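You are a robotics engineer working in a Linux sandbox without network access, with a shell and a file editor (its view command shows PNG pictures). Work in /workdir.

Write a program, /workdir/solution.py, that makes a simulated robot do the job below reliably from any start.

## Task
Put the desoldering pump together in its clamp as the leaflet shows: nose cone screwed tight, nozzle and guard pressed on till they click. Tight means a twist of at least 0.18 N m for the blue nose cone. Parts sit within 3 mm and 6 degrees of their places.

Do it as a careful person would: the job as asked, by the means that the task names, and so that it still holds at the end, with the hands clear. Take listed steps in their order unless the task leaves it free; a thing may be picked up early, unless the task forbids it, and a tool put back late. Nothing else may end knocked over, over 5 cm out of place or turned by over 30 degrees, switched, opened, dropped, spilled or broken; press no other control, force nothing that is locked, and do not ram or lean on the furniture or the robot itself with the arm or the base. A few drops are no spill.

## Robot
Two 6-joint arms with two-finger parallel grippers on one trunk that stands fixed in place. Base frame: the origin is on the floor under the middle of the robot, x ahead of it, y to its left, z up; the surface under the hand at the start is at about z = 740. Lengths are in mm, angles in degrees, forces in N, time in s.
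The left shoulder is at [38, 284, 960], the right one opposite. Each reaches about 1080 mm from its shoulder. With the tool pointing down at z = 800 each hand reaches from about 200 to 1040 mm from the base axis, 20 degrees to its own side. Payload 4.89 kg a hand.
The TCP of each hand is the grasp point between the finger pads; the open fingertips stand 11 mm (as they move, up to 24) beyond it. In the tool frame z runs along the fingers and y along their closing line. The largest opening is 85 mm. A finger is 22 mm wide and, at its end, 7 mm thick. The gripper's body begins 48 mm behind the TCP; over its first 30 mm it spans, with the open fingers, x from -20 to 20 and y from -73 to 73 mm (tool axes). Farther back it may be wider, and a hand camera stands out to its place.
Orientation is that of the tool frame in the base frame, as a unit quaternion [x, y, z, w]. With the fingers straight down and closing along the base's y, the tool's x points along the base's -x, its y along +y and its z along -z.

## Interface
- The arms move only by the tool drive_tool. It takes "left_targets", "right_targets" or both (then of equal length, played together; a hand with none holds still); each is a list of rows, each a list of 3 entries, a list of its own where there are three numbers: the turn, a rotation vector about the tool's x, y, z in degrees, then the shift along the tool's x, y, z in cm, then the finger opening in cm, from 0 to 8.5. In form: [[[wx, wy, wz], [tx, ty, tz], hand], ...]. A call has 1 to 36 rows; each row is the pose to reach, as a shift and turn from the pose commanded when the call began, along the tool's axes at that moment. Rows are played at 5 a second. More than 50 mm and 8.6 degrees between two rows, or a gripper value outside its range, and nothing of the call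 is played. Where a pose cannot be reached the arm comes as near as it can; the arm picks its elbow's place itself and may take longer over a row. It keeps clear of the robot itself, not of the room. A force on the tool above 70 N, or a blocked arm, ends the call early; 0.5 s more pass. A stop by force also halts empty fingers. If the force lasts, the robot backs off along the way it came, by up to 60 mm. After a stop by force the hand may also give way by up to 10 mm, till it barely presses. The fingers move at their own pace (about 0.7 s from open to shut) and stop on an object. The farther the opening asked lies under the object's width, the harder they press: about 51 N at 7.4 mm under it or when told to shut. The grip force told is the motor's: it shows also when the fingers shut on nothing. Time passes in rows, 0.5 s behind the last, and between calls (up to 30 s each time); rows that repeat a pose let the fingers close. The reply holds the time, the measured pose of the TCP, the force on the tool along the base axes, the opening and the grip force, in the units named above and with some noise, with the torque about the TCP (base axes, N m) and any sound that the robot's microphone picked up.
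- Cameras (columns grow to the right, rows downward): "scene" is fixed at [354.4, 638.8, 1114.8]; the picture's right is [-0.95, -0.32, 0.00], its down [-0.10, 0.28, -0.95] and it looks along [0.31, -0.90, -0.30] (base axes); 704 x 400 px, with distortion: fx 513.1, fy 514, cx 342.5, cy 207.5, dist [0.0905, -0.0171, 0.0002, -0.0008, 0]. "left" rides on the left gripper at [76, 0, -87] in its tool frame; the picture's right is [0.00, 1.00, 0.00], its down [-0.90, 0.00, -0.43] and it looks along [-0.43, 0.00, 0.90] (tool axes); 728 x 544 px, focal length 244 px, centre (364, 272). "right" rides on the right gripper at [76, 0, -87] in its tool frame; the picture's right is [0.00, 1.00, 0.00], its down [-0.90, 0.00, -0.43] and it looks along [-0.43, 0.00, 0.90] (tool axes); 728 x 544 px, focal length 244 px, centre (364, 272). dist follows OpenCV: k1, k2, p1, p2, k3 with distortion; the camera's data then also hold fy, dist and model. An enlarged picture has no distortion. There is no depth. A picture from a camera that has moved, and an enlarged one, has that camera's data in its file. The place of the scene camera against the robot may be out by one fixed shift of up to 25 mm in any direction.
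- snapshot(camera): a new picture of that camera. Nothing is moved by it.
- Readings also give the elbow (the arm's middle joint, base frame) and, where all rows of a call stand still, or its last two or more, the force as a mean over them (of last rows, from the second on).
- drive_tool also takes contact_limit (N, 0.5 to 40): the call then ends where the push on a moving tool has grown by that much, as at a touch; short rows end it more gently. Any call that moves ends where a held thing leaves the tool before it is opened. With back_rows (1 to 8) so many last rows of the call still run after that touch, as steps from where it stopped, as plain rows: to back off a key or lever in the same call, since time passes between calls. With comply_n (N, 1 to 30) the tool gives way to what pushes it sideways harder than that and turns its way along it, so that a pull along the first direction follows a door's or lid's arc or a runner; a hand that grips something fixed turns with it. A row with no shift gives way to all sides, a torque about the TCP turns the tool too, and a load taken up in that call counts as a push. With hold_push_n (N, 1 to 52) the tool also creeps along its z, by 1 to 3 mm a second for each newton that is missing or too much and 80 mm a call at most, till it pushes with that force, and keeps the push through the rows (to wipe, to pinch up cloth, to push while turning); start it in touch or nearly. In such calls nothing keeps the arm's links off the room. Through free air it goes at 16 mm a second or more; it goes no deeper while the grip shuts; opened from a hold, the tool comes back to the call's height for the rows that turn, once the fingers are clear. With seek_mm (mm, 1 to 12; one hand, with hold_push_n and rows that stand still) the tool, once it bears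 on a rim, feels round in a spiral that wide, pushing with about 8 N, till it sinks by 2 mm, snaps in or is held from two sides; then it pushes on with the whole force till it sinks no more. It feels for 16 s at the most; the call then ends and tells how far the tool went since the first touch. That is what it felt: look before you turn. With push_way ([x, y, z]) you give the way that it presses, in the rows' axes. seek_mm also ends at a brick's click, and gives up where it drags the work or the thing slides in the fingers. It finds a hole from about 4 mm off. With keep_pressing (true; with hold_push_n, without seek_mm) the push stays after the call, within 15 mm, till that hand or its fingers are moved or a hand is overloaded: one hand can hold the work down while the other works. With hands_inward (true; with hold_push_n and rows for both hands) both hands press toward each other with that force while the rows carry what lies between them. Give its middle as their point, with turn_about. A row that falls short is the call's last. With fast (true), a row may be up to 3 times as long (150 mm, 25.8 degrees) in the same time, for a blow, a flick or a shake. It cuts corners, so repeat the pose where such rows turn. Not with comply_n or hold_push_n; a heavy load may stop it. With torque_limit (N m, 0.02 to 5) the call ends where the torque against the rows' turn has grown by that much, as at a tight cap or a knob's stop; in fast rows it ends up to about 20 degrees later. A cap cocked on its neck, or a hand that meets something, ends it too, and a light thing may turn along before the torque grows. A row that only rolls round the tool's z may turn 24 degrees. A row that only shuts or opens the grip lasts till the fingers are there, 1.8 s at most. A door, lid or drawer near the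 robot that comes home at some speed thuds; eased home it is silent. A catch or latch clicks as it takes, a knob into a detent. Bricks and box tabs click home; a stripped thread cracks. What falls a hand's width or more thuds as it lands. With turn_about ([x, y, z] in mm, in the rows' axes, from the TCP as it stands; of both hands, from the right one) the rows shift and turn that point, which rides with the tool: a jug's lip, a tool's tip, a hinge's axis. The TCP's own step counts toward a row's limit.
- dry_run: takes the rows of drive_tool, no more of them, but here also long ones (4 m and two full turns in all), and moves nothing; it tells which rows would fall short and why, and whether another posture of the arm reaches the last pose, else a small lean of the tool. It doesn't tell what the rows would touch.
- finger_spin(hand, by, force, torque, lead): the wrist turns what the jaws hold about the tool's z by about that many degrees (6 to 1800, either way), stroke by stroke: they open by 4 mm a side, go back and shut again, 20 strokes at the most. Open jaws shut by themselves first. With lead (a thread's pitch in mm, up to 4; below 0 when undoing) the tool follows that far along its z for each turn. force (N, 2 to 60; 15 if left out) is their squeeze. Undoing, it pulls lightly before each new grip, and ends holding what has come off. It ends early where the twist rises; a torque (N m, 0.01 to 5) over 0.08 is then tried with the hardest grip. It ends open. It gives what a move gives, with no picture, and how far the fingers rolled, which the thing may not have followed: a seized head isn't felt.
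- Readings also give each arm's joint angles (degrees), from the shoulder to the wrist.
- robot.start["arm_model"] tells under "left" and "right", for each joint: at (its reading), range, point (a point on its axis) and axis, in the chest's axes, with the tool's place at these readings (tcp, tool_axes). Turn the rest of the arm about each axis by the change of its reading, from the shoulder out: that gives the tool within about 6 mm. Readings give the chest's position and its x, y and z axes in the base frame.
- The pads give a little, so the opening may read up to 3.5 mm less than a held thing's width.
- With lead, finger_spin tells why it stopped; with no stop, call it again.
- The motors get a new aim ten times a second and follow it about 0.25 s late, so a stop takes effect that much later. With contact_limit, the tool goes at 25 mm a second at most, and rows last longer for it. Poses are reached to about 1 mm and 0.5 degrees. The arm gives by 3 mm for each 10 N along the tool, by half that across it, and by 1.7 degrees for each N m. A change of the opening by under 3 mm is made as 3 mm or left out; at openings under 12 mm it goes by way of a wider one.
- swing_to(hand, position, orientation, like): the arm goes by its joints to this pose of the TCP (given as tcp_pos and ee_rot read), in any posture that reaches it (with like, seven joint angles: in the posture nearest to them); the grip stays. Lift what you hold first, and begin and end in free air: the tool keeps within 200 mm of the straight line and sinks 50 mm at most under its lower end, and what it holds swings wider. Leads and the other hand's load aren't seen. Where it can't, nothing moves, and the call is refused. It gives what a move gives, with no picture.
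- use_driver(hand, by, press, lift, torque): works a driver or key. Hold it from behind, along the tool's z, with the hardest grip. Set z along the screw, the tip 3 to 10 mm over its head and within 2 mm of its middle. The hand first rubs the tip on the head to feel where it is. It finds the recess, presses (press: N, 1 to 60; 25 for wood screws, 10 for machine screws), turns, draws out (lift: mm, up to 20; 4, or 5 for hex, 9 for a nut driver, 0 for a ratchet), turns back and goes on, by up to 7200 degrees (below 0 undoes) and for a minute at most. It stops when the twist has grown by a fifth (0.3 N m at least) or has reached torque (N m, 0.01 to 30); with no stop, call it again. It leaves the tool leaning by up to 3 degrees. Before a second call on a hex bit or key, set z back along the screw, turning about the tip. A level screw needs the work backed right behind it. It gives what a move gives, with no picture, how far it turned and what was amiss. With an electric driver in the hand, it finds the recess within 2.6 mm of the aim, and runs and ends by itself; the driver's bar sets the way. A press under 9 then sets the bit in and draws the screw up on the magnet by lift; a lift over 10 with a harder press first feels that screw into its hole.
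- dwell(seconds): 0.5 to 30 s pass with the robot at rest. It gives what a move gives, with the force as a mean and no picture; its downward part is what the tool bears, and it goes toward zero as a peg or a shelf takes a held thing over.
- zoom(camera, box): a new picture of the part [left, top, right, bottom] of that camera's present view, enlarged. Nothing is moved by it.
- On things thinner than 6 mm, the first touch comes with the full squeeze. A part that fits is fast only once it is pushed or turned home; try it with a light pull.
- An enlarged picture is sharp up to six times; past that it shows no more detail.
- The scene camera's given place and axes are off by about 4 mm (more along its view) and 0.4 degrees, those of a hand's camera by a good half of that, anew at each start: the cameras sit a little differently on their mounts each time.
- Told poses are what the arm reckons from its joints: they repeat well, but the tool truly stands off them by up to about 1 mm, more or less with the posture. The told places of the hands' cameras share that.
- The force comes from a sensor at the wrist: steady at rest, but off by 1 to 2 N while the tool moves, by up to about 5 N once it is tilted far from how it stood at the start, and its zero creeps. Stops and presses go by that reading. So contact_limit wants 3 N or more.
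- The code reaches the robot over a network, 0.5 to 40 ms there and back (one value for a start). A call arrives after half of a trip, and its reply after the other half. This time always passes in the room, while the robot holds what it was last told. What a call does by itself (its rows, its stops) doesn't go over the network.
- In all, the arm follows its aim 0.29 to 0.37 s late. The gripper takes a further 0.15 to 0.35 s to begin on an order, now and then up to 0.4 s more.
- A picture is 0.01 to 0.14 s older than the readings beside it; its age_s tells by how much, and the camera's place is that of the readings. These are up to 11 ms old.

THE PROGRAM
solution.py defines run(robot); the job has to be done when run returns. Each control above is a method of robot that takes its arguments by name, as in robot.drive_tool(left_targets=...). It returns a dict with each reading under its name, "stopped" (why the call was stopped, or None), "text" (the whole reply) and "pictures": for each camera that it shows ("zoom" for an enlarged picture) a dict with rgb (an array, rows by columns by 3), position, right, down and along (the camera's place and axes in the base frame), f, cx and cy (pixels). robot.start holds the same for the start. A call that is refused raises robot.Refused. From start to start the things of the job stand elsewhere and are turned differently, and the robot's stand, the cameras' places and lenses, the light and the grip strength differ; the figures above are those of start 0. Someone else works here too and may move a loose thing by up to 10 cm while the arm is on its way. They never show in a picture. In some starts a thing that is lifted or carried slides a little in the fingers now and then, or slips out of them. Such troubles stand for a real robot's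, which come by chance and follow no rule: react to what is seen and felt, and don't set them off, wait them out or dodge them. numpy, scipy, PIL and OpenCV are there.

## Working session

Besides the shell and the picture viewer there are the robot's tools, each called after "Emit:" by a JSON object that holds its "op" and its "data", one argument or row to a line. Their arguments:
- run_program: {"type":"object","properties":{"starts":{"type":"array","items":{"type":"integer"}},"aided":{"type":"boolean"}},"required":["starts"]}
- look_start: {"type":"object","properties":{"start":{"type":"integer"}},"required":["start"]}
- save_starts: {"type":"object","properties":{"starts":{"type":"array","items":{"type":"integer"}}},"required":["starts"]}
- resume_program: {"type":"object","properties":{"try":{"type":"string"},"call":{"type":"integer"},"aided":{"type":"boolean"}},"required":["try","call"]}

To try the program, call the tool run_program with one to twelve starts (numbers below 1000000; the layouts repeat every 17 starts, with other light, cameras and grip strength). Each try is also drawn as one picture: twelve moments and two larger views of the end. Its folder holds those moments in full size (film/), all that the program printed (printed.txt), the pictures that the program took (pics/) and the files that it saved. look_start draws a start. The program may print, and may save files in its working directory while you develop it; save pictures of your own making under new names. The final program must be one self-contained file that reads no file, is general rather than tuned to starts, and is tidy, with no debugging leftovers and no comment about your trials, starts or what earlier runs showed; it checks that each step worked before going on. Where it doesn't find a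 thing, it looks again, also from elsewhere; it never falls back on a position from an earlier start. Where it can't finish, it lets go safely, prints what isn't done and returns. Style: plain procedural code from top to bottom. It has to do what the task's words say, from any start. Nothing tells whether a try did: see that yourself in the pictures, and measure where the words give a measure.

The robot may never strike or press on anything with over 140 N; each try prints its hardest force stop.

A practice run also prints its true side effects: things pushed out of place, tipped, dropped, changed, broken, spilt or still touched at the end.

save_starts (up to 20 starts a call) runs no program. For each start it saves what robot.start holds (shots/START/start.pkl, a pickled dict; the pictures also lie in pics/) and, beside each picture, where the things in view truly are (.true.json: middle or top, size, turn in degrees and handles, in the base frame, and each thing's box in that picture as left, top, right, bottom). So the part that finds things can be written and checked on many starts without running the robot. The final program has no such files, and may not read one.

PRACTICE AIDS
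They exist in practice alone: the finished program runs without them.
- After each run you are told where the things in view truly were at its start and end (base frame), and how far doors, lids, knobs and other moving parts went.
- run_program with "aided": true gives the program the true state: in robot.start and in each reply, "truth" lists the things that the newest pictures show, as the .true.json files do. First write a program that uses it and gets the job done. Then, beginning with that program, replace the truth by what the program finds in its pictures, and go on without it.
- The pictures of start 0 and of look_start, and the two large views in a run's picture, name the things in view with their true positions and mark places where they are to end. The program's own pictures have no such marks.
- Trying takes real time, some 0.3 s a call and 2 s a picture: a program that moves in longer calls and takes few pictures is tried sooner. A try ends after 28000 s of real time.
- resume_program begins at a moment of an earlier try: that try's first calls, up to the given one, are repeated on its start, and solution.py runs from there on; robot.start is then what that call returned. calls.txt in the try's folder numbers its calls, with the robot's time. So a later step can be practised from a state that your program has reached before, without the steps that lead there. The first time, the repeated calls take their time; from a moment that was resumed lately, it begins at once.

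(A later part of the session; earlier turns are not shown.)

```bash
cd /workdir && cat src/f_steps.py src/z_debug.py build.sh
```

```text
# ---------------------------------------------------------------- work at the barrel

def watch(world, hand, focus, part):
    """Pictures of the barrel's top, and of a part there, from the working hand and from the other one.

    Both views are shifted to agree on the barrel, so that the part is measured against it finely.
    """
    things, other = stack(world), OTHER[hand]
    points = np.vstack([skin(thing) for thing in things])
    marks = [points[points[:, 2] > points[:, 2].max() - 20], skin(part)]
    position, rotation = hand_pose(world, hand)
    if not world["held"][hand] and (angle(rotation[:, 2], -UP) > 13 or np.linalg.norm(position - focus) > 130):
        park(world, other)
        world["opening"][hand] = 50.0
        travel(world, hand, viewpoint(world, hand, focus, marks, (), 0, 210, None))
    pose = viewpoint(world, other, focus, marks, (), 38, 290, camera_place(hand_pose(world, hand)))
    if np.linalg.norm(pose[0] - hand_pose(world, other)[0]) > 30:
        world["opening"][other] = WIDE_OPEN
        travel(world, other, pose)
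    views = [look(world, each, focus, 130 if part[0] == "spring" else 95) for each in (hand, other)]
    things = slide(views, things, [part], (10, 10, 1))[1]
    things = refine(views, things, [part], (1.5, 1, 0.7, 0.5), (3, 3, 1))[0]
    rim = np.r_[things[0][1][:2], RIM]
    for view in views:
        view["at"] = view["at"] + rim - things[0][1]
    things = [(name, at + rim - things[0][1], axis) for name, at, axis in things]
    for view in views:
        refine([view], things, [part], (1, 0.7, 0.5, 0.4, 0.3), 0, camera=(1.5, 1.5, 0, 0, 0, 0))
    if support(views, things, [part]) < 0.36:
        raise Setback("the barrel is not where it was")
    world["rim"] = rim
    return views


def measure_held(world, hand, views):
    """Note how a part sits in the fingers: about as expected, unless the views speak clearly for a slip."""
    pose, things, tilt = hand_pose(world, hand), stack(world), (0.3, 5, 0.3)
    name, at, axis = from_tool(pose, world["held"][hand])
    grip = at + axis * np.mean(PARTS[name]["zone"])
    swings = [turn(pose[1][:, 1], slip) for slip in (0, -5, 5, -12, 12, -22, 22, -35, 35)]
    guesses = [(name, grip + swing @ (at - grip), swing @ axis) for swing in swings]
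    slipped, slipped_share = best_fit(views, guesses, things, (9, 1, 9), tilt, pose[1])
    kept, kept_share = best_fit(views, guesses[:1], things, 0.9, tilt, pose[1])
    if max(kept_share, slipped_share) < 0.33:
        raise Setback(f"the {name} is not to be made out in the fingers")
    world["held"][hand] = into_tool(pose, slipped if slipped_share > kept_share + 0.05 else kept)


def held_part(world, hand):
    return from_tool(hand_pose(world, hand), world["held"][hand])


def held_height(world, hand):
    return held_part(world, hand)[1][2] - RIM


def seat_centre(world, name):
    return next(top_of(base) for base in stack(world) if base[0] == PARTS[name]["base"])[:2]


def over_seat(world, hand, height):
    """The nearest pose that stands the held part upright over its seat, at a height over the rim."""
    position, rotation = hand_pose(world, hand)
    name, at, axis = held_part(world, hand)
    righting = turn(np.cross(axis, UP), angle(axis, UP))
    return np.r_[seat_centre(world, name), RIM + height] + righting @ (position - at), righting @ rotation


def check_grip(world, hand, name):
    if not gripping(world, hand):
        raise Setback(f"the {name} slipped out of the fingers")


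def bring_over(world, hand, name):
    """Hold the part upright just over its seat, as measured from both hands."""
    part = PARTS[name]
    for hover in (18, 11, 11, 11):
        hold, height = hold_of(world["held"][hand]), part["entry"] + hover
        turns = barrel_turns(world, hand, hold, part["aim"], height)
        if not turns:
            lay_down(world, hand)
            raise Setback(f"the {name} sat badly in the fingers")
        if hover == 18 or not all(reachable(hand, over_seat(world, hand, end)) for end in (height, part["aim"])):
            park(world, OTHER[hand])
            travel(world, hand, placed(turn(UP, min(turns, key=turns.get)), world["rim"] + UP * height, hold))
        else:
            move(world, hand, over_seat(world, hand, height), 5)
        check_grip(world, hand, name)
        expected = held_part(world, hand)
        measure_held(world, hand, watch(world, hand, expected[1] + UP * (20 if name == "spring" else 0), expected))
        _, at, axis = held_part(world, hand)
        if np.linalg.norm(at[:2] - seat_centre(world, name)) < 4 and angle(axis, UP) < 4:
            return
    raise Setback(f"the {name} does not keep still in the fingers")


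def push(world, hand, force, aside=0.0, sway=0.0):
    """Push straight down with a force, if asked while moving aside and circling there. Gives how far the hand sank."""
    pose, before = shifted(world["aim"][hand], aside), hand_pose(world, hand)[0][2]
    circling = [shifted(pose, sway * level(way)) for way in range(0, 360, 45) if sway]
    drive(world, hand, [pose] * 6 + circling + [pose] * 3, hold_push_n=force, push_way=(pose[1].T @ -UP).tolist())
    return before - hand_pose(world, hand)[0][2]


def note_mounted(world, name, height=-np.inf):
    """Note a part as upright on the barrel, in its seat or at a height above that."""
    world["mounted"][name] = name, UP * max(height, PARTS[name]["seat"]), UP


def set_on(world, hand, name):
    """Lower the held part into its place, push it in if it is a push fit, and let go."""
    part = PARTS[name]
    bring_over(world, hand, name)
    move(world, hand, over_seat(world, hand, part["entry"] + 4), 3)
    world["clicked"] = False
    for height, step in ((max(part["aim"], part["entry"] - 8), 1.2), (part["aim"], 2.5)):
        if held_height(world, hand) > height + 1:
            if not move(world, hand, over_seat(world, hand, height), step, contact_limit=4):
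                break
    check_grip(world, hand, name)
    if held_height(world, hand) > part["caught"]:
        raise Setback(f"the {name} did not go in")
    view = look(world, OTHER[hand], world["rim"], 95)
    if slide([view], stack(world), [held_part(world, hand)], 3)[0] < 0.3:
        raise Setback("the barrel has moved")
    for force in part["pushes"]:
        if not world["clicked"] and held_height(world, hand) > part["seat"] + (0.5 if name == "piston" else -2):
            push(world, hand, force)
    note_mounted(world, name, held_height(world, hand) if name != "spring" else part["seat"])
    let_go(world, hand, 7)


def look_at_seat(world, hand, name):
    """Measure and note how a part sits on the barrel: upright, unless the views speak clearly against that."""
    part, mounted = PARTS[name], world["mounted"]
    _, offset, axis = noted = mounted.pop(name)
    expected = name, world["rim"] + offset, axis
    try:
        views = watch(world, hand, world["rim"] + UP * np.clip(middle(expected)[2] - RIM, 0, 48), expected)
    except Setback:
        mounted[name] = noted
        raise
    lowest = part["aim"] - 4 if name == "spring" else part["seat"]
    guesses = [(name, world["rim"] + UP * height, UP) for height in np.arange(lowest, part["caught"] + 3, 4)]
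    found, share = best_fit(views, guesses, stack(world), (1, 1, 2), 4)
    if name == "spring" and share < 0.45:
        found, share = (name, world["rim"] + UP * part["seat"], UP), float(ripple(views[0], world["rim"]) > 2.8)
    if share < 0.6:
        axes = [UP] + [turn(level(way), tilt) @ UP for way in range(0, 360, 45) for tilt in (18, 38)]
        guesses = [(name, world["rim"] + UP * height, axis) for axis in axes for height in (part["caught"], part["entry"])]
        askew, askew_share = best_fit(views, guesses, stack(world), 8, 12)
        if askew_share > max(share + 0.12, 0.45):
            found, share = askew, askew_share
    if share < 0.35:
        raise Setback(f"the {name} is not on the barrel")
    mounted[name] = name, found[1] - world["rim"], found[2]
    return found


def from_above(world, holds_by_pitch, low, high, span):
    """The hand, hold and turns with which work from above can be done most upright over a span of turning."""
    for hold in holds_by_pitch:
        for hand in sorted(SIDE, key=lambda hand: np.linalg.norm(hand_pose(world, hand)[0] - world["rim"])):
            turns = barrel_turns(world, hand, hold, low, high)
            if len(turns) > span / 6:
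                return hand, hold, turns
    raise Setback("the barrel is out of reach")


def press(world, part):
    """Press a part home with the fingertips, harder and harder, keeping its top over its seat. Gives the hand."""
    name, length = part[0], SHAPES[part[0]]["high"]
    opening, edge = {"piston": (0.0, 3), "seal": (13.0, 9), "nozzle": (0.0, 2), "guard": (0.0, 7)}[name]
    tips = [(-pointing(0, pitch) @ [edge * (pitch > 0), 0, tip_depth(opening)], pointing(0, pitch)) for pitch in LEANS]
    top, home = top_of(part), RIM + PARTS[name]["seat"] + length
    hand, hold, turns = from_above(world, tips, home - RIM, top[2] - RIM + 25, 12)
    pose = placed(turn(UP, min(turns, key=turns.get)), top, hold)
    world["opening"][hand] = opening
    travel(world, hand, shifted(pose, UP * 25))
    if not move(world, hand, shifted(pose, UP * 5), 3, contact_limit=5):
        raise Setback(f"the fingers met something above the {name}")
    if move(world, hand, shifted(pose, UP * (home - top[2] - 6)), 1.2, contact_limit=4):
        raise Setback(f"the fingers did not meet the {name}")
    outward = unit((top - shoulder(hand)) * [1, 1, 0])
    for force in range(PRESS_STEP, 6 * PRESS_STEP, PRESS_STEP):
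        righting = np.r_[seat_centre(world, name) - top[:2], 0] * (name in CLICKING and force == 2 * PRESS_STEP)
        sway = 0.7 * (name in CLICKING and force > 2 * PRESS_STEP)
        sunk = push(world, hand, force, righting - outward * OUTWARD_GIVE * PRESS_STEP, sway)
        landed = sunk < 0.5 and hand_pose(world, hand)[0][2] - hold[0][2] < home + 2
        if world["clicked"] or (landed and name not in CLICKING):
            break
    move(world, hand, shifted(hand_pose(world, hand), UP * 40), 8)
    world["opening"][hand] = 50.0
    move(world, hand, within_reach(hand, shifted(pose, UP * 35), top), 8)
    return hand


def twist(world, hand, pivot, degrees, step, **options):
    """Turn a hand clockwise, seen from above, about a point that rides with it. Gives how far it turned."""
    (position, rotation), before = world["aim"][hand], hand_pose(world, hand)[1]
    shares = np.linspace(0, 1, int(abs(degrees) / step) + 2)[1:].tolist() + [1, 1]
    if "hold_push_n" in options:
        options["push_way"] = (rotation.T @ -UP).tolist()
    drive(world, hand, [(position, turn(UP, -degrees * share) @ rotation) for share in shares],
          turn_about=pivot.tolist(), **options)
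    return turn_between(before, hand_pose(world, hand)[1])


def screw(world, cone):
    """Run the nose cone down its thread stroke by stroke, then tighten it. Gives the hand and the torque reached.

    The clamp stands loose, so the last strokes are slow and press it firmly onto the table.
    """
    part, at = PARTS["nose cone"], cone[1].copy()
    grips = [(UP * (part["floor"] + 2 + PAD_HALF_WIDTH * np.sin(np.radians(pitch)))
              - pointing(0, pitch) @ [0, 0, tip_depth(part["width"])], pointing(0, pitch)) for pitch in LEANS]
    hand, hold, turns = from_above(world, grips, part["seat"], 35, 80)
    first = last = min(turns, key=turns.get)
    for _ in range(12):
        first, last = first + 6 * (first + 6 in turns), last - 6 * (last - 6 in turns)
    pivot = hold[1].T @ (UP * 15 - hold[0])
    park(world, OTHER[hand])
    world["opening"][hand] = part["width"] + 14
    travel(world, hand, placed(turn(UP, first), at + UP * 35, hold))
    for _ in range(25):
        if not move(world, hand, placed(turn(UP, first), at, hold), 3, contact_limit=6):
            raise Setback("the fingers met something on the way to the nose cone")
        idle, to_go = world["reply"][hand + "_torque"][2], (at[2] - RIM - part["seat"]) * 360 / THREAD_PITCH
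        set_fingers(world, hand, part["width"] - (4 if to_go > 190 else 8))
        check_grip(world, hand, "nose cone")
        if to_go > 190:
            stroke = twist(world, hand, pivot, min(first - last, to_go - 160), 8, hold_push_n=6, comply_n=1, torque_limit=0.13)
        else:
            push(world, hand, CLAMP_PUSH)
            stroke = twist(world, hand, pivot, min(first - last, 64), 2, hold_push_n=CLAMP_PUSH, torque_limit=0.13)
        if world["reply"]["stopped"] or to_go < -400:
            break
        position, rotation = hand_pose(world, hand)
        at = np.r_[(at + position + rotation @ pivot)[:2] / 2, at[2] - THREAD_PITCH * stroke / 360]
        set_fingers(world, hand, part["width"] + 12)
        twist(world, hand, pivot, -stroke, 8)
    torque = 0.0
    if to_go - stroke > 450:  # It binds too early, so it is turned back to find its thread anew.
        twist(world, hand, pivot, -stroke - 20, 4, hold_push_n=4)
    else:
        set_fingers(world, hand, part["width"] - 8)
        push(world, hand, CLAMP_PUSH)
        for _ in range(8):
            if torque < TIGHTENING_TORQUE:
                twist(world, hand, pivot, 1.2, 2, hold_push_n=CLAMP_PUSH)
                torque = max(torque, world["reply"][hand + "_torque"][2] - idle)
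    let_go(world, hand, 7)
    return hand, torque


def drive_home(world, hand, name):
    """See how a part sits, and press or screw it as far as it needs. One that is askew is taken off again."""
    worked = name not in CLICKING + ("nose cone",)
    for _ in range(4):
        if name in CLICKING and world["clicked"]:
            note_mounted(world, name)
            return
        part = look_at_seat(world, hand, name)
        off = part[1] - world["rim"] - UP * PARTS[name]["seat"]
        aside, tilt = np.linalg.norm(off[:2]), angle(part[2], UP)
        if worked and aside < 2.5 and tilt < 5 and off[2] < (0.6 if name in CLICKING else 2):
            return
        if aside > 4 or tilt > 12 or name in ("spring", "gasket"):
            take_off(world, part)
            raise Setback(f"the {name} sat askew")
        if name == "nose cone":
            hand, torque = screw(world, part)
            worked = torque > LEAST_TORQUE
        else:
            hand, worked = press(world, part), True
        if worked:
            note_mounted(world, name)
    raise Setback(f"the {name} does not go home")


def take_off(world, part):
    """Take a part off the barrel again. If that fails, it still counts as being there."""
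    name = part[0]
    noted, world["parts"][name] = world["mounted"].pop(name), part
    try:
        pick_up(world, name)
    except Setback:
        world["mounted"][name] = noted
        world["parts"].pop(name, None)
        raise


# ---------------------------------------------------------------- the job

def fetch(world, name):
    """Find a part and take it so that it can be fitted, laying it elsewhere first if need be. Gives the hand."""
    for _ in range(3):
        for other in PARTS:
            if other not in world["mounted"] and other not in world["parts"]:
                if not find_part(world, other, other == name) and other == name:
                    raise Setback(f"the {name} is not to be found")
        grasp = pick_up(world, name)
        if grasp["to_fit"]:
            return grasp["hand"]
        lay_down(world, grasp["hand"])
        survey(world)
    raise Setback(f"the {name} does not come to lie well")


def fit_part(world, name):
    """Get a part onto the barrel and home, from wherever it now is."""
    survey(world)
    hand = next((hand for hand in SIDE if world["held"][hand]), None)
    if name not in world["mounted"]:
        hand = hand or fetch(world, name)
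        set_on(world, hand, name)
    drive_home(world, hand or "left", name)
    world["home"].append(name)
    world["clicked"] = False


def prepare(world, hand):
    survey(world)
    calibrate(world, hand)


def stand_clear(world):
    """After a setback: lift what is held off the barrel, note what the fingers have lost, and let go of what is fixed."""
    for hand in SIDE:
        held = world["held"][hand]
        over_barrel = held and np.linalg.norm(held_part(world, hand)[1][:2] - world["rim"][:2]) < 40
        if held and gripping(world, hand):
            rise = PARTS[held[0]]["entry"] + 20 - held_height(world, hand)
            if over_barrel and rise > 0:
                move(world, hand, shifted(hand_pose(world, hand), UP * rise), 8)
        elif held or gripping(world, hand):
            if over_barrel:
                note_mounted(world, held[0])
            let_go(world, hand, 5)


def persist(world, step, subject):
    """Carry a step out, taking it up again after each setback. Tells whether it came to its end."""
    for _ in range(ATTEMPTS):
        try:
            step(world, subject)
            return True
        except (Setback, world["robot"].Refused) as trouble:
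            print(f"{subject}: {trouble}")
            stand_clear(world)
    return False


def run(robot):
    world = {"robot": robot, "reply": robot.start, "white": {}, "fix": dict.fromkeys(SIDE, np.zeros(6)),
             "opening": dict.fromkeys(SIDE, WIDE_OPEN), "held": dict.fromkeys(SIDE), "clicked": False,
             "rim": np.array([680.0, 0.0, RIM]), "ground": np.full(MAP_SIZE, CLUTTER_TOP, np.float32),
             "boards": [], "parts": {}, "mounted": {}, "home": []}
    world["aim"] = {hand: hand_pose(world, hand) for hand in SIDE}
    for step, subject in [(prepare, hand) for hand in SIDE] + [(fit_part, name) for name in PARTS]:
        if not persist(world, step, subject):
            break
    for hand in SIDE:
        if world["held"][hand]:
            persist(world, lay_down, hand)
    for hand in sorted(SIDE, key=lambda hand: -np.linalg.norm(hand_pose(world, hand)[0] - world["rim"])):
        persist(world, park, hand)
    missing = [name for name in PARTS if name not in world["home"]]
    print("Not fitted: " + ", ".join(missing) if missing else "The pump is together.")


# ---- debugging wrapper
import sys as _sys, time as _time, pickle as _pickle, traceback as _tb
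np.set_printoptions(precision=1, suppress=True, linewidth=200)
_LOG = open('log.txt', 'w'); _D = {'n': 0, 'world': None, 'views': [], 'depth': 0}
def _log(*a):
    w = _D['world']; print('%6.1f' % (w['reply']['t'] if w else 0), ' ' * _D['depth'], *a, file=_LOG, flush=True)
def _s(x):
    if isinstance(x, tuple) and len(x) == 3 and isinstance(x[0], str): return '<%s %s tilt %.1f hd %.0f>' % (x[0], x[1], angle(x[2], UP), heading(x[2]))
    if isinstance(x, dict) and 'cost' in x: return 'grasp(%s cost %.1f fit %s at %s lean %.0f pitch %.0f hold %s open %.0f)' % (x['hand'], x['cost'], x['to_fit'], x['pose'][0], angle(x['pose'][1][:, 2], -UP), np.degrees(np.arctan2(x['hold'][1][0, 2], -x['hold'][1][2, 2])), x['hold'][0], x['opening'])
    if isinstance(x, dict): return ''
    if isinstance(x, list): return '[%d]' % len(x)
    if isinstance(x, tuple): return '(' + ', '.join(_s(y) for y in x) + ')'
    if isinstance(x, np.ndarray) and x.ndim == 2: return ''
    if isinstance(x, (float, np.floating)): return '%.2f' % x
    return str(x)
def _wrap(name, before=True):
    f = globals()[name]
    def g(*a, **k):
        if before: _log(name, *[_s(x) for x in a]); _D['depth'] += 1
        try: r = f(*a, **k)
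        finally: _D['depth'] -= before
        if r is not None or not before: _log('=' if before else name, _s(r))
        return r
    globals()[name] = g
for _n in 'calibrate inspect pick_up lay_down set_on press screw look_at_seat'.split(): _wrap(_n)
for _n in 'plan_grasp spot_barrel fit_camera'.split(): _wrap(_n, False)
_look, _best_fit, _drive, _survey, _run, _persist = look, best_fit, drive, survey, run, persist
def look(world, hand, point, size):
    _D['world'] = world; v = _look(world, hand, point, size); v['n'] = _D['n']; _D['n'] += 1; return v
_make_view = make_view
def make_view(picture, white, fix, hands):
    v = _make_view(picture, white, fix, hands); v['rgb'] = picture['rgb']
    _D['views'].append(({k: (cv2.imencode('.jpg', x, [1, 97])[1] if k == 'rgb' else x) for k, x in picture.items()}, white, fix, hands)); return v
_watch = watch
def watch(world, hand, focus, part):
    old, last, sup = world['rim'], [], support
    def spy(views, group, blockers):
        last[:] = views, group, blockers, sup(views, group, blockers); return last[3]
    globals()['support'] = spy
    try: return _watch(world, hand, focus, part)
    finally:
        globals()['support'] = sup
        if last:
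            _log('watch', [v['n'] for v in last[0]], 'rim', last[1][0][1], 'moved', last[1][0][1] - old, 'sup %.2f' % last[3])
            for th, hiding in members(last[1], last[2]): _D.setdefault('fits', []).append(([(v['n'], v['at'], v['axes']) for v in last[0]], [], hiding, 0, 0, th, last[3]))
def best_fit(views, guesses, blockers, reach, tilt, axes=BASE_AXES):
    th, sup = _best_fit(views, guesses, blockers, reach, tilt, axes)
    _log('fit', [v['n'] for v in views], _s(th), 'mid', middle(th), 'sup %.2f' % sup, 'moved', th[1] - guesses[0][1] if len(guesses) < 10 else '')
    _D.setdefault('fits', []).append(([(v['n'], v['at'], v['axes']) for v in views], guesses, blockers, reach, tilt, th, sup))
    return th, sup
def drive(world, hand, poses, **o):
    _D['world'] = world; ok = _drive(world, hand, poses, **o); r = world['reply']
    if set(o) - {'turn_about'} or not ok or r.get('heard') or len(poses) == 3:
        _log('drive', hand[0], len(poses), r[hand + '_tcp_pos'], 'off', np.array(r[hand + '_tcp_pos']) - poses[-1][0], 'F', r[hand + '_ft_force'], 'Tz', r[hand + '_torque'][2], 'op', r[hand + '_opening'], r[hand + '_gripper_force'], {k: v for k, v in o.items() if k not in ('push_way', 'turn_about')}, (r['stopped'] or '')[:90], 'HEARD ' + str(r['heard']) if r.get('heard') else '')
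    return ok
def survey(world):
    _survey(world); _log('survey rim', world['rim'], 'boards', [(b['kind'], b['centre'], round(b['yaw'])) for b in world['boards']], 'known', list(world['parts']))
_print = print
def print(*a, **k):
    if 'file' not in k: _log('PRINT', *a)
    _print(*a, **k)
class _Counter:
    def __init__(self, robot): self.robot, self.start, self.Refused = robot, robot.start, robot.Refused
    def __getattr__(self, name):
        f = getattr(self.robot, name)
        def g(*a, **k): _D['calls'] = _D.get('calls', 0) + 1; return f(*a, **k)
        return g
def persist(world, step, subject):
    import zlib, base64
    _D['world'] = world
    if _RESUME:
        if (step.__name__, subject) != _RESUME[0][0]: return True
        world.update(_RESUME.pop()[1]); _log('resumed')
    _log('STEP', step.__name__, subject, 'after call', _D.get('calls', 0))
    open('ck_%s_%s.txt' % (step.__name__, subject.replace(' ', '')), 'w').write(base64.b64encode(zlib.compress(_pickle.dumps(((step.__name__, subject), {k: v for k, v in world.items() if k not in ('robot', 'reply', 'views')})))).decode())
    return _persist(world, step, subject)
_RESUME = []
def run(robot):
    t = _time.time()
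    try: _run(_Counter(robot))
    except Exception: _log(_tb.format_exc()); raise
    finally:
        _log('real %.0f s, cpu %.0f s, %d pictures' % (_time.time() - t, _time.process_time(), _D['n']))
        _pickle.dump((_D['views'], _D.get('fits'), {k: v for k, v in _D['world'].items() if k not in ('robot', 'reply', 'views')}), open('dbg.pkl', 'wb'))
#!/bin/bash
# ./build.sh [final | checkpoint-file]
cd /workdir; cat src/a_head.py src/b_vision.py src/c_map.py src/d_move.py src/e_grasp.py src/f_steps.py > solution.py
[ "$1" = final ] || cat src/z_debug.py >> solution.py
[ -f "$1" ] && echo "import zlib, base64; _RESUME.append(_pickle.loads(zlib.decompress(base64.b64decode('$(cat $1)'))))" >> solution.py
python3 -m py_compile solution.py
```

```bash
cd /workdir && cat src/b_vision.py src/c_map.py
```

```text
# ---------------------------------------------------------------- reading pictures

def make_view(picture, white, fix, hands):
    """A picture with its corrected camera, its colours against the table's, and the hands' poses."""
    left, _, right = np.linalg.svd([picture["right"], picture["down"], picture["along"]])
    rgb = cv2.GaussianBlur(picture["rgb"].astype(np.float32), (0, 0), 1.1) / white.astype(np.float32)
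    total = rgb.sum(2) + 0.06
    view = {"at": np.array(picture["position"], float), "axes": left @ right, "f": picture["f"],
            "centre": np.array([picture["cx"], picture["cy"]]) - 0.5, "hands": hands,
            "tones": np.sqrt(rgb + 0.025) * 210, "light": np.log(total / 3), "tints": {},
            "red": (rgb[..., 0] - rgb[..., 1]) / total, "blue": (rgb[..., 2] - rgb[..., 1]) / total}
    move_camera(view, fix)
    return view


def move_camera(view, change):
    """Shift and turn a view's camera, both in the camera's own axes."""
    view["at"] = view["at"] + change[:3] @ view["axes"]
    view["axes"] = Rotation.from_rotvec(change[3:], degrees=True).as_matrix() @ view["axes"]


def project(view, points):
    local = (points - view["at"]) @ view["axes"].T
    return view["centre"] + view["f"] * local[..., :2] / np.maximum(local[..., 2:], 1.0)


def ray(view, pixel):
    return unit(np.append((pixel - view["centre"]) / view["f"], 1) @ view["axes"])


def pixels_per_mm(view, point):
    return view["f"] / max(1.0, (point - view["at"]) @ view["axes"][2])


def in_picture(view, pixels):
    return ((pixels > 3) & (pixels < np.array(view["light"].shape[::-1]) - 4)).all(-1)


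def sample(image, pixels):
    """The image's values at an array of pixels."""
    flat = pixels.reshape(-1, 2).astype(np.float32)
    rows = np.vstack([flat, np.zeros((-len(flat) % 256, 2), np.float32)]).reshape(-1, 256, 2)
    values = cv2.remap(image, rows, None, cv2.INTER_LINEAR, borderMode=cv2.BORDER_REPLICATE)
    return values.reshape(-1, *image.shape[2:])[:len(flat)].reshape(pixels.shape[:-1] + image.shape[2:])


def disc(diameter):
    return cv2.getStructuringElement(cv2.MORPH_ELLIPSE, (int(diameter) | 1,) * 2)


def coils(view, scale):
    """Where thin grey lines lie close together, as the turns of the spring do."""
    light, kernel = view["light"], disc(max(4.0, 2.4 * scale))
    thin = cv2.morphologyEx(light, cv2.MORPH_CLOSE, kernel) - cv2.morphologyEx(light, cv2.MORPH_OPEN, kernel)
    warmth = view["red"] - view["blue"]
    grey = cv2.dilate(ramp(warmth, 0.1, 0.03) * ramp(view["blue"], 0.2, 0.12), disc(1.2 * scale))
    wire = ramp(thin, 0.07, 0.2) * grey
    filled = cv2.morphologyEx(wire, cv2.MORPH_CLOSE, disc(6.5 * scale))
    return cv2.GaussianBlur(cv2.morphologyEx(filled, cv2.MORPH_OPEN, disc(8 * scale)), (0, 0), 0.5 * scale)


def tint(view, colour, near=None):
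    """How well each pixel has a colour, from 0 to 1. The spring's "wire" needs a point to judge sizes by."""
    if colour not in view["tints"]:
        red, blue, light = view["red"], view["blue"], view["light"]
        warmth = red - blue
        rules = {
            "blue": lambda: ramp(blue, 0.17, 0.25),
            "glossy blue": lambda: 0.5 * ramp(warmth, 0.0, -0.08) * ramp(blue, 0.03, 0.08) + 0.5 * ramp(blue, 0.12, 0.22),
            "cloth": lambda: ramp(blue, 0.11, 0.15),
            "orange": lambda: ramp(warmth, 0.2, 0.3) * ramp(red + 0.4 * blue, 0.01, 0.04) * ramp(blue, -0.08, -0.13),
            "yellow": lambda: ramp(blue, -0.13, -0.2) * ramp(red + 0.4 * blue, 0.04, 0.01),
            "red": lambda: ramp(red + 0.8 * blue, 0.07, 0.15),
            "white": lambda: ramp(warmth, 0.0, -0.05) * ramp(blue, 0.14, 0.1) * ramp(light, -1.2, -0.7),
            "black": lambda: ramp(warmth, 0.04, -0.02) * ramp(blue, 0.18, 0.13) * ramp(light, -0.5, -0.9),
            "board": lambda: ramp(warmth, 0.05, 0.09) * ramp(warmth, 0.27, 0.21),
            "wood": lambda: ramp(warmth, -0.055, -0.035) * ramp(warmth, 0.27, 0.21),
            "wire": lambda: coils(view, pixels_per_mm(view, near)),
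        }
        view["tints"][colour] = rules[colour]().astype(np.float32)
    return view["tints"][colour]


def tones(view, thing):
    """The picture in which a thing's edges are sought."""
    if thing[0] == "spring":
        return np.dstack([tint(view, "wire", middle(thing)) * 100] * 3)
    return view["tones"]


def hidden(view, points, blockers):
    """Which points lie behind a hand or behind one of the blocking things."""
    covered = np.zeros(len(points), bool)
    for position, rotation, opening in view["hands"]:
        eye = (view["at"] - position) @ rotation
        sight = (points - view["at"]) @ rotation + 1e-9
        for low, high in hand_boxes(opening)[:-1]:
            first, second = (low - eye) / sight, (high - eye) / sight
            enter, leave = np.minimum(first, second).max(1), np.maximum(first, second).min(1)
            covered |= (enter < leave) & (leave > 0) & (enter < 0.997)
    for name, at, axis in blockers:
        local, eye = (points - at) @ frame(axis), (view["at"] - at) @ frame(axis)
        steps = np.geomspace(1.0, 130, 45)[:, None, None]
        covered |= inside(SHAPES[name], local + steps * unit(eye - local)).any(0)
    return covered


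def shape_edges(shape, eye, spacing):
    """Rims and flanks of a shape that face the eye: rows of point, tangent, normal and is-a-silhouette."""
    profile, normals = shape["profile"], shape["normals"]
    rows = []
    for i, (radius, height) in enumerate(profile):
        if radius > 0:
            around = np.linspace(0, 2 * np.pi, max(12, int(2 * np.pi * radius / spacing)), endpoint=False)
            ring = np.column_stack([np.cos(around), np.sin(around), 0 * around])
            points = radius * ring + height * UP
            below, above = [ring * normal[0] + UP * normal[1] for normal in (normals[i - 1], normals[i])]
            sees_below, sees_above = [((eye - points) * normal).sum(1) > 0 for normal in (below, above)]
            bend = normals[i - 1][0] * normals[i][1] - normals[i - 1][1] * normals[i][0]
            brink = sees_below ^ sees_above
            keep = (brink & (bend > 0)) | (sees_below & sees_above & (abs(bend) > 0.6))
            rows.append(np.column_stack([points, ring[:, [1, 0, 2]] * [-1, 1, 0], unit(below + above), brink])[keep])
        (next_radius, next_height), (outward, upward) = profile[(i + 1) % len(profile)], normals[i]
        count = int(np.hypot(next_radius - radius, next_height - height) / spacing)
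        if outward > 0.05 and count:
            grazing = (radius - upward * (eye[2] - height) / outward) / max(np.hypot(*eye[:2]), 1e-6)
            for sign in (-1, 1) if abs(grazing) < 1 else ():
                ring = level(np.degrees(np.arctan2(eye[1], eye[0]) + sign * np.arccos(grazing)))
                start, end = radius * ring + height * UP, next_radius * ring + next_height * UP
                points = start + (np.arange(count)[:, None] + 0.5) / count * (end - start)
                rest = np.r_[unit(end - start), ring * outward + UP * upward, 1]
                rows.append(np.column_stack([points, np.tile(rest, (count, 1))]))
    return np.vstack(rows)


def outline(view, thing, blockers, spacing=1.0):
    """A thing's visible edges: points, their pixels, outward directions in the picture, and which are outermost."""
    name, at, axis = thing
    shape, axes = SHAPES[name], frame(axis)
    eye = (view["at"] - at) @ axes
    rows = shape_edges(shape, eye, spacing)
    if name == "barrel":  # Its ribs and its thread have no clean edge, the flange and the rim do.
        rows = rows[(rows[:, 2] > -0.1) | (abs(rows[:, 2] + 14.5) < 2.6)]
    start = rows[:, :3] + 0.25 * rows[:, 6:9]
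    sight = np.geomspace(0.5, 70, 36)[:, None, None] * unit(eye - start)
    outermost = (rows[:, 9] > 0) & ~inside(shape, start - sight).any(0)
    points = at + rows[:, :3] @ axes.T
    pixels = project(view, points)
    seen = ~inside(shape, start + sight).any(0) & ~hidden(view, points, blockers) & in_picture(view, pixels)
    if name == "spring":
        seen &= outermost
    outward = unit(project(view, points + 0.1 * rows[:, 3:6] @ axes.T) - pixels)[:, ::-1] * [1, -1]
    facing = ((project(view, points + 0.1 * rows[:, 6:9] @ axes.T) - pixels) * outward).sum(1)
    outward *= np.where(facing < 0, -1, 1)[:, None]
    return points[seen], pixels[seen], outward[seen], outermost[seen]


def members(group, blockers):
    """Each thing of a group, with all that may hide it."""
    return [(thing, [*blockers, *group[:i], *group[i + 1:]]) for i, thing in enumerate(group)]


def slide(views, group, blockers, reach, axes=BASE_AXES):
    """Shift a group of things by up to reach (along the axes) to where its silhouettes fit best.

    Gives the score and the shifted group.
    """
    shifts = np.stack(np.meshgrid(*[np.arange(-int(r), int(r) + 1.0) for r in np.broadcast_to(reach, 3)]), -1)
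    shifts = shifts.reshape(-1, 3) @ axes.T
    scores = -0.001 * np.linalg.norm(shifts, axis=1)
    for view in views:
        total, count = 0.0, 0
        for thing, hiding in members(group, blockers):
            _, pixels, outward, outermost = outline(view, thing, hiding, 1.5)
            if not outermost.any():
                continue
            scale = pixels_per_mm(view, middle(thing))
            moves = (project(view, middle(thing) + shifts) - project(view, middle(thing))) / scale
            low = moves.min(0)
            grid = np.stack(np.meshgrid(*[np.arange(a, b + 1.2, 1.2) for a, b in zip(low, moves.max(0))]), -1)
            image = np.dstack([tones(view, thing), tint(view, COLOURS[thing[0]], middle(thing))])
            within, without = [sample(image, (grid.reshape(-1, 1, 2) + side * outward[outermost]) * scale + pixels[outermost])
                               for side in (-1, 1)]
            contrast = np.minimum(abs(within - without)[..., :3].max(2) / 25, 1)
            fit = (0.35 * (1 + contrast) * within[..., 3] + 0.3 * contrast - 0.35 * without[..., 3]).sum(1)
            total, count = total + sample(fit.reshape(grid.shape[:2]), (moves - low) / 1.2), count + outermost.sum()
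        scores += total / max(count, 12) / len(views)
    return scores.max(), [(name, at + shifts[scores.argmax()], axis) for name, at, axis in group]


def match(view, thing, blockers, reach, inner=False):
    """Seek the picture's edges across a thing's silhouette, and across its inner edges if asked.

    Gives the points, how far out each edge lies (mm), its weight, how a shift of the point would change
    that distance, how well the pixels just inside have the thing's colour, and which points are outermost.
    """
    points, pixels, outward, outermost = outline(view, thing, blockers)
    if not inner:
        points, pixels, outward, outermost = [column[outermost] for column in (points, pixels, outward, outermost)]
    if not len(points):
        return points, np.zeros(0), np.zeros(0), points, np.zeros(0), outermost
    scale = pixels_per_mm(view, middle(thing))
    steps = np.arange(-max(3, int(2 * reach * scale)) - 1, max(3, int(2 * reach * scale)) + 2)
    lines = pixels[:, None] + steps[:, None] * outward[:, None]
    image, along = tones(view, thing), (outward[:, ::-1] * [1, -1])[:, None]
    profile = sum(sample(image, lines + k * along) for k in (-2, 0, 2)) / 3
    slope, steps = np.linalg.norm(profile[:, 2:] - profile[:, :-2], axis=2), steps[1:-1]
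    colour = sample(tint(view, COLOURS[thing[0]], middle(thing)), lines[:, 1:-1] - 0.6 * scale * outward[:, None])
    peaks = (slope[:, 1:-1] >= slope[:, 2:]) & (slope[:, 1:-1] > slope[:, :-2])
    merit = (np.sqrt(slope) * (0.4 + colour) * np.exp(-0.5 * (steps / max(reach * scale, 1.5)) ** 2))[:, 1:-1] * peaks
    rows, best = np.arange(len(points)), merit.argmax(1) + 1
    before, peak, after = slope[rows, best - 1], slope[rows, best], slope[rows, best + 1]
    offset = steps[best] + np.clip(0.5 * (before - after) / np.minimum(before - 2 * peak + after, -1e-6), -1, 1)
    weight = ramp(peak, 3, 12) * (merit.max(1) > 0) * (0.3 + 0.7 * colour[rows, best])
    depthward = -(outward * (pixels - view["centre"])).sum(1) / view["f"]
    gradient = np.column_stack([outward, depthward]) @ view["axes"]
    return points, offset / scale, weight, gradient, colour[rows, best], outermost


def refine(views, group, blockers, reaches, shift, tilt=0, axes=BASE_AXES, camera=(0,) * 6):
    """Fit a group of things to the edges in the views, and move their cameras if these are given play.

    shift and tilt (along and about the axes) and camera tell how far each may be out.
    Gives the group and the cameras' change.
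    """
    play = np.r_[np.broadcast_to(shift, 3), np.broadcast_to(tilt, 3), camera] + 1e-4
    total = np.zeros(12)
    for reach in reaches:
        slopes, offsets, weights, pivot = [], [], [], middle(group[0])
        for view, (thing, hiding) in itertools.product(views, members(group, blockers)):
            points, offset, weight, gradient, _, _ = match(view, thing, hiding, reach, inner=reach < 0.5)
            local = gradient @ view["axes"].T
            slopes.append(np.hstack([gradient @ axes, np.radians(np.cross(points - pivot, gradient)) @ axes, -local,
                                     np.radians(np.cross((points - view["at"]) @ view["axes"].T, local))]))
            offsets.append(offset)
            weights.append(weight)
        slopes, offsets, weights = np.vstack(slopes), np.concatenate(offsets), np.concatenate(weights)
        step, spread = np.zeros(12), reach
        for _ in range(5):
            weighted = slopes.T * weights / (1 + ((slopes @ step - offsets) / spread) ** 2)
            step = np.linalg.solve(weighted @ slopes + np.diag(play ** -2), weighted @ offsets - total / play ** 2)
            spread = reach / 2.5
        total += step
        swing = Rotation.from_rotvec(axes @ step[3:6], degrees=True).as_matrix()
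        group = [(name, pivot + axes @ step[:3] + swing @ (at - pivot), swing @ axis) for name, at, axis in group]
        for view in views:
            move_camera(view, step[6:])
    return group, total[6:]


def support(views, group, blockers):
    """The share of a group's silhouettes that the views bear out by an edge and by colour."""
    votes = [np.zeros(10)]
    for view, (thing, hiding) in itertools.product(views, members(group, blockers)):
        tolerance = 1.0 if thing[0] == "spring" else 0.45
        _, offset, weight, _, colour, _ = match(view, thing, hiding, 1.5 * tolerance)
        votes.append((abs(offset) < tolerance) * ramp(weight, 0, 0.15) * (0.4 + 0.6 * colour))
    return np.concatenate(votes).mean()


def inner_support(views, thing, blockers):
    """How far the views speak for or against a thing's inner edges; it tells a part's two ends apart."""
    votes, count = 0.0, 10
    for view in views:
        _, offset, weight, _, _, outermost = match(view, thing, blockers, 0.45, inner=True)
        votes += ((abs(offset) < 0.4) * ramp(weight, 0, 0.2) - 0.3)[~outermost].sum()
        count += outermost.sum()
    return votes / count


def ripple(view, rim):
    """How strongly light and dark take turns down the far side of the barrel's bore, as on the spring's coils."""
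    sight = unit(rim - view["at"])
    arc = np.array([level(heading(sight) + off) for off in range(-25, 26, 2)]) * SHAPES["spring"]["radius"]
    depths = np.arange(10, np.clip(19 / np.tan(np.radians(angle(sight, -UP))), 20, 45), 0.25)
    shade = sample(view["tones"][..., 2], project(view, rim + arc - depths[:, None, None] * UP)).mean(1)[:, None]
    return np.std(cv2.GaussianBlur(shade, (0, 0), 1.5) - cv2.GaussianBlur(shade, (0, 0), 10))


def resting_axes(name):
    """The ways a part may stand or lie."""
    if name == "gasket":
        return [UP]
    if name in ("spring", "seal"):
        return [UP] + [level(way) for way in range(0, 180, 15)]
    return [UP, -UP] + [level(way) for way in range(0, 360, 20)]


def best_fit(views, guesses, blockers, reach, tilt, axes=BASE_AXES):
    """Try the guesses, each moved by up to reach, and fit the most likely ones. Gives a thing and its support."""
    tries = sorted((slide(views, [guess], blockers, reach, axes) for guess in guesses), key=lambda entry: -entry[0])
    reaches = (2, 1.5, 1.5, 1, 1, 0.8) if guesses[0][0] == "spring" else (2, 1.5, 1, 0.7, 0.5, 0.4, 0.3)
    fits = [refine(views, group, blockers, reaches, np.clip(reach, 0.2, 5), tilt, axes)[0] for _, group in tries[:5]]
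    best = max(fits, key=lambda group: support(views, group, blockers) + inner_support(views, group[0], blockers))
    return best[0], support(views, best, blockers)


def fit_camera(views, rim):
    """One camera's error and the barrel's rim, from pictures of the barrel taken in many poses of the hand."""
    slopes, offsets = [], []
    for view in views:
        local = view["axes"] @ (rim - view["at"])
        seen = slide([view], [("barrel", rim, UP)], (), 12)[1][0][1]
        miss = (project(view, seen) - project(view, rim)) / pixels_per_mm(view, rim)
        for direction, offset in zip(np.column_stack([np.eye(2), -local[:2] / local[2]]), miss):
            slopes.append(np.r_[direction @ view["axes"], -direction])
            offsets.append(offset)
    slopes = np.array(slopes)
    rough = np.linalg.solve(slopes.T @ slopes + np.diag([0.01, 0.01, 1, 0.02, 0.02, 0.02]), slopes.T @ offsets)
    fix = np.r_[rough[3:], 0, 0, 0]
    for view in views:
        move_camera(view, fix)
    (barrel,), change = refine(views, [("barrel", rim + rough[:3], UP)], (), (2, 2, 1.5, 1, 0.7, 0.5, 0.4, 0.3),
                               (5, 5, 0.3), camera=(3, 3, 3, 0.12, 0.12, 0.12))
    return fix + change, barrel[1]


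# ---------------------------------------------------------------- the table as a whole

def map_points(height, step=1):
    x, y = np.meshgrid(np.arange(0, MAP_SIZE[0], step), np.arange(0, MAP_SIZE[1], step), indexing="ij")
    return np.dstack([x + MAP_CORNER[0], y + MAP_CORNER[1], np.full(x.shape, height)])


def cells(points):
    index = np.clip(points[..., :2] - MAP_CORNER + 0.5, 0, np.subtract(MAP_SIZE, 1)).astype(int)
    return index[..., 0], index[..., 1]


def rectangle(centre, yaw, size):
    """The cells of a map that a rectangle covers."""
    corners = np.array([(-1, -1), (-1, 1), (1, 1), (1, -1)]) * size / 2 @ turn(UP, yaw)[:2, :2].T + centre
    return cv2.fillPoly(np.zeros(MAP_SIZE, np.uint8), [np.column_stack(cells(corners)[::-1]).astype(np.int32)], 1) > 0


def circle(centre, radius):
    row, column = cells(centre)
    return cv2.circle(np.zeros(MAP_SIZE, np.uint8), (int(column), int(row)), radius, 1, -1) > 0


def mean_tint(views, colour, points):
    """A colour's share at the points, as a mean over the views that show them."""
    total, count = 0.0, 0.01
    for view in views:
        pixels = project(view, points)
        seen = in_picture(view, pixels)
        total, count = total + seen * sample(tint(view, colour), pixels), count + seen
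    return (total / count).astype(np.float32)


def spot_barrel(views):
    """Where a blue column stands on a dark foot with bare table round it: the score and the column's rim."""
    places = map_points(CLAMP_TOP, 4)
    column = np.mean([mean_tint(views, "blue", places + UP * height) for height in (75, 90, 105, 120)], 0)
    foot, around = [cv2.filter2D(mean_tint(views, colour, places), -1, ring / ring.sum())
                    for colour, ring in (("black", disc(24) * 1.0), ("wood", disc(46) - np.pad(disc(38), 4) * 1.0))]
    scores = cv2.GaussianBlur(column, (0, 0), 2) * foot * around
    best = np.unravel_index(scores.argmax(), scores.shape)
    return scores[best], places[best] + UP * (RIM - CLAMP_TOP)


def fit_rectangle(field, size, centre, reach):
    """Fit a rectangle round a bright patch of a map: the score, its centre and its turn."""
    along = np.linspace(-0.9, 0.9, 19)
    border = np.vstack([np.column_stack([along, 0 * along + side])[:, ::flip] for side in (-1, 1) for flip in (-1, 1)])
    inward = -border * (abs(border) == 1)
    border, yaw = border * size / 2, 0.0
    for reach, span, band in ((reach, 90, 5), (3, 4, 2)):
        steps = np.linspace(-reach, reach, 13)
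        shifts = centre - MAP_CORNER + np.stack(np.meshgrid(steps, steps), -1).reshape(-1, 1, 2)
        smooth, tries = cv2.GaussianBlur(field, (0, 0), band / 1.5).T.copy(), []
        for trial in yaw + np.linspace(-span, span, 49):
            within, without = [sample(smooth, shifts + (border + side * inward) @ turn(UP, trial)[:2, :2].T)
                               for side in (band, -band)]
            scores = (within - without).mean(1)
            tries.append((scores.max(), shifts[scores.argmax(), 0] + MAP_CORNER, trial))
        score, centre, yaw = max(tries, key=lambda entry: entry[0])
    return score, centre, yaw


def make_board(kind, centre, yaw):
    """A board with its holders, each under the name of the part that it carries."""
    places = [np.r_[centre, BOARD_TOP] + turn(UP, yaw) @ [x, y, 0] for _, x, y, _, _ in HOLDERS[kind]]
    return {"kind": kind, "centre": centre, "yaw": yaw,
            "holders": {part: (shape, place, UP) for (shape, _, _, part, _), place in zip(HOLDERS[kind], places)},
            "rests": {part: place + UP * height for (_, _, _, part, height), place in zip(HOLDERS[kind], places)}}


def board_evidence(views, board, earlier):
    """What speaks for a reading of a board: its socket's edge, parts on their holders, and where it lay before."""
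    socket, edges = next(iter(board["holders"].values())), [0.0]
    shifts = np.array(list(itertools.product(range(-2, 3), repeat=2)))[:, None]
    for view in views:
        points, pixels, outward, _ = outline(view, socket, ())
        bore = np.linalg.norm((points - socket[1])[:, :2], axis=1) < SHAPES[socket[0]]["radius"] - 1
        if len(points) > 80:
            image = np.dstack([view["light"], tint(view, "board")])
            within, without = [sample(image, shifts + pixels + side * outward) for side in (-1.5, 1.5)]
            steps = np.minimum(abs(within - without)[..., 0], 0.2) * within[..., 1] * np.maximum(without[..., 1], bore)
            edges.append(steps.mean(1).max())
    parts = sum(mean_tint(views, COLOURS[part], skin((part, place, UP))[::7]).mean()
                for part, place in board["rests"].items() if part != "spring")
    memory = sum(np.cos(np.radians(old["yaw"] - board["yaw"])) for old in earlier
                 if old["kind"] == board["kind"] and np.linalg.norm(old["centre"] - board["centre"]) < 130)
    return 10 * max(edges) + parts + memory


def find_boards(views, earlier):
    """The boards in the views. One that has not moved keeps its earlier, closer measurements."""
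    field, readings = mean_tint(views, "board", map_points(BOARD_TOP)), []
    for _ in HOLDERS:
        share = cv2.blur(field, (141, 141))
        start = np.unravel_index(share.argmax(), share.shape) + MAP_CORNER
        score, centre, yaw = fit_rectangle(field, BOARD_SIZE, start, 18)
        field[rectangle(centre, yaw, np.add(BOARD_SIZE, 8))] = 0
        if score > 0.25:
            boards = [make_board(kind, centre, way) for kind in range(len(HOLDERS)) for way in (yaw, yaw + 180)]
            readings.append([(board_evidence(views, board, earlier), board) for board in boards])
    choices = [choice for choice in itertools.product(*readings)
               if len({board["kind"] for _, board in choice}) == len(choice)]
    best = max(choices, key=lambda choice: sum(evidence for evidence, _ in choice))
    return [next((old for old in earlier if np.linalg.norm(old["centre"] - board["centre"]) < 4
                  and angle(level(old["yaw"]), level(board["yaw"])) < 3), board) for _, board in best]


def solid(mask, closing, opening):
    """A mask with its gaps filled and its specks removed."""
    closed = cv2.morphologyEx(mask.astype(np.uint8), cv2.MORPH_CLOSE, closing)
    return cv2.morphologyEx(closed, cv2.MORPH_OPEN, opening) > 0


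def map_ground(views, rim, boards):
    """The heights of table, boards, clamp, cloth and leaflet, and the cells where bare table was seen."""
    points = map_points(TABLE, 3)
    wood, cloth, other = [np.zeros(points.shape[:2], bool) for _ in range(3)]
    for view in views:
        pixels = project(view, points)
        seen = in_picture(view, pixels) & ~hidden(view, points.reshape(-1, 3), ()).reshape(wood.shape)
        wooden = sample(tint(view, "wood"), pixels) > 0.5
        wood |= seen & wooden
        seen &= sample(barrel_mask(view, rim, 30), pixels) == 0
        cloth |= seen & (sample(tint(view, "cloth"), pixels) > 0.5)
        other |= seen & ~wooden
    _, centre, yaw = fit_rectangle(1 - mean_tint(views, "wood", map_points(CLAMP_TOP)), CLAMP_SIZE, rim[:2], 3)
    clamp = rectangle(centre, yaw, np.add(CLAMP_SIZE, 3))
    other &= ~rectangle(centre, yaw, np.add(CLAMP_SIZE, 30))[::3, ::3]
    cloth = solid(solid(cloth & ~wood, disc(5), disc(15)), disc(25), disc(21))
    paper = solid(other & ~cloth, disc(5), np.ones((5, 31), np.uint8))
    paper = solid(paper, np.ones((1, 61), np.uint8), disc(1))
    slope = np.minimum(1.5 * 3 * np.maximum.accumulate(paper, 0).cumsum(0), CLUTTER_TOP - TABLE)
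    clutter = np.maximum(slope, 100 * cv2.dilate(cloth.astype(np.uint8), disc(7))).astype(np.float32)
    ground = TABLE + cv2.resize(cv2.dilate(clutter, disc(7)), None, fx=3, fy=3)[:MAP_SIZE[0], :MAP_SIZE[1]]
    raised = [(rectangle(board["centre"], board["yaw"], np.add(BOARD_SIZE, 4)), BOARD_TOP) for board in boards]
    for area, top in raised + [(clamp, CLAMP_TOP)] + [(circle(rim, radius), top) for radius, top in CLAMP_COLUMNS]:
        ground[area] = np.maximum(ground[area], top)
    behind, beside = np.moveaxis(map_points(TABLE)[..., :2] - rim[:2], 2, 0)
    ground[(behind + 0.27 * abs(beside) > ROOM_BEHIND) | (abs(beside) + 0.27 * abs(behind) > ROOM_BESIDE)] = WALL_TOP
    return ground, np.kron(wood, np.ones((3, 3), bool))[:MAP_SIZE[0], :MAP_SIZE[1]] & (ground == TABLE)


def barrel_mask(view, rim, radius):
    ends = np.round(project(view, np.array([rim + UP * 40, rim - UP * 135]))).astype(int).tolist()
    width = min(1000, int(2 * radius * pixels_per_mm(view, rim)) + 1)
    return cv2.line(np.zeros(view["light"].shape, np.uint8), *ends, 1, width)


def resting_guesses(name, point, sight, floor):
    """A part in each way it may rest on a floor, with its middle on a line of sight."""
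    shape, guesses = SHAPES[name], []
    for axis in resting_axes(name):
        height = floor + (shape["high"] / 2 if axis[2] else shape["radius"])
        guesses.append(centred(name, point + sight * (height - point[2]) / sight[2], axis))
    return guesses


def spot_part(views, name, rim, ground):
    """Patches of a part's colour and size, the most likely one first. Each comes as a list of guesses."""
    shape, patches = SHAPES[name], []
    least, most = sorted([np.pi * shape["radius"] ** 2, 2 * shape["radius"] * shape["high"]])
    for view in views:
        strength = tint(view, COLOURS[name], view["at"] + view["axes"][2] * 400)
        mask = (strength > (0.25 if name == "spring" else 0.6)) & (barrel_mask(view, rim, 17) == 0)
        _, labels, stats, centres = cv2.connectedComponentsWithStats(mask.astype(np.uint8))
        for label in np.flatnonzero(stats[:, cv2.CC_STAT_AREA] > 15)[1:]:
            sight = ray(view, centres[label])
            place = view["at"] + sight * (BOARD_TOP - view["at"][2]) / min(sight[2], -0.1)
            area = stats[label, cv2.CC_STAT_AREA] / pixels_per_mm(view, place) ** 2
            on_table = sight[2] < -0.3 and ground[cells(place)] < TABLE + 25 and not hidden(view, place[None], ())[0]
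            if on_table and 0.15 * least < area < 2.5 * most:
                patch = (labels == label).astype(np.uint8)
                around = cv2.dilate(patch, disc(25)) > cv2.dilate(patch, disc(9))
                setting = max(tint(view, "wood")[around].mean(), 0.7 * (np.linalg.norm((place - rim)[:2]) < 75))
                likelihood = min(1, area / (0.6 * least)) * (0.2 + setting) * strength[patch > 0].mean()
                patches.append((likelihood, view, place, sight))
    spots = []
    for likelihood, view, place, sight in sorted(patches, key=lambda entry: -entry[0])[:6]:
        guesses = resting_guesses(name, place, sight, BOARD_TOP)
        score = max(slide([view], [guess], (), (8, 8, 0))[0] for guess in guesses[:2] + guesses[2::2])
        spots.append((likelihood * score, guesses))
    return [guesses for _, guesses in sorted(spots, key=lambda entry: -entry[0])]
```

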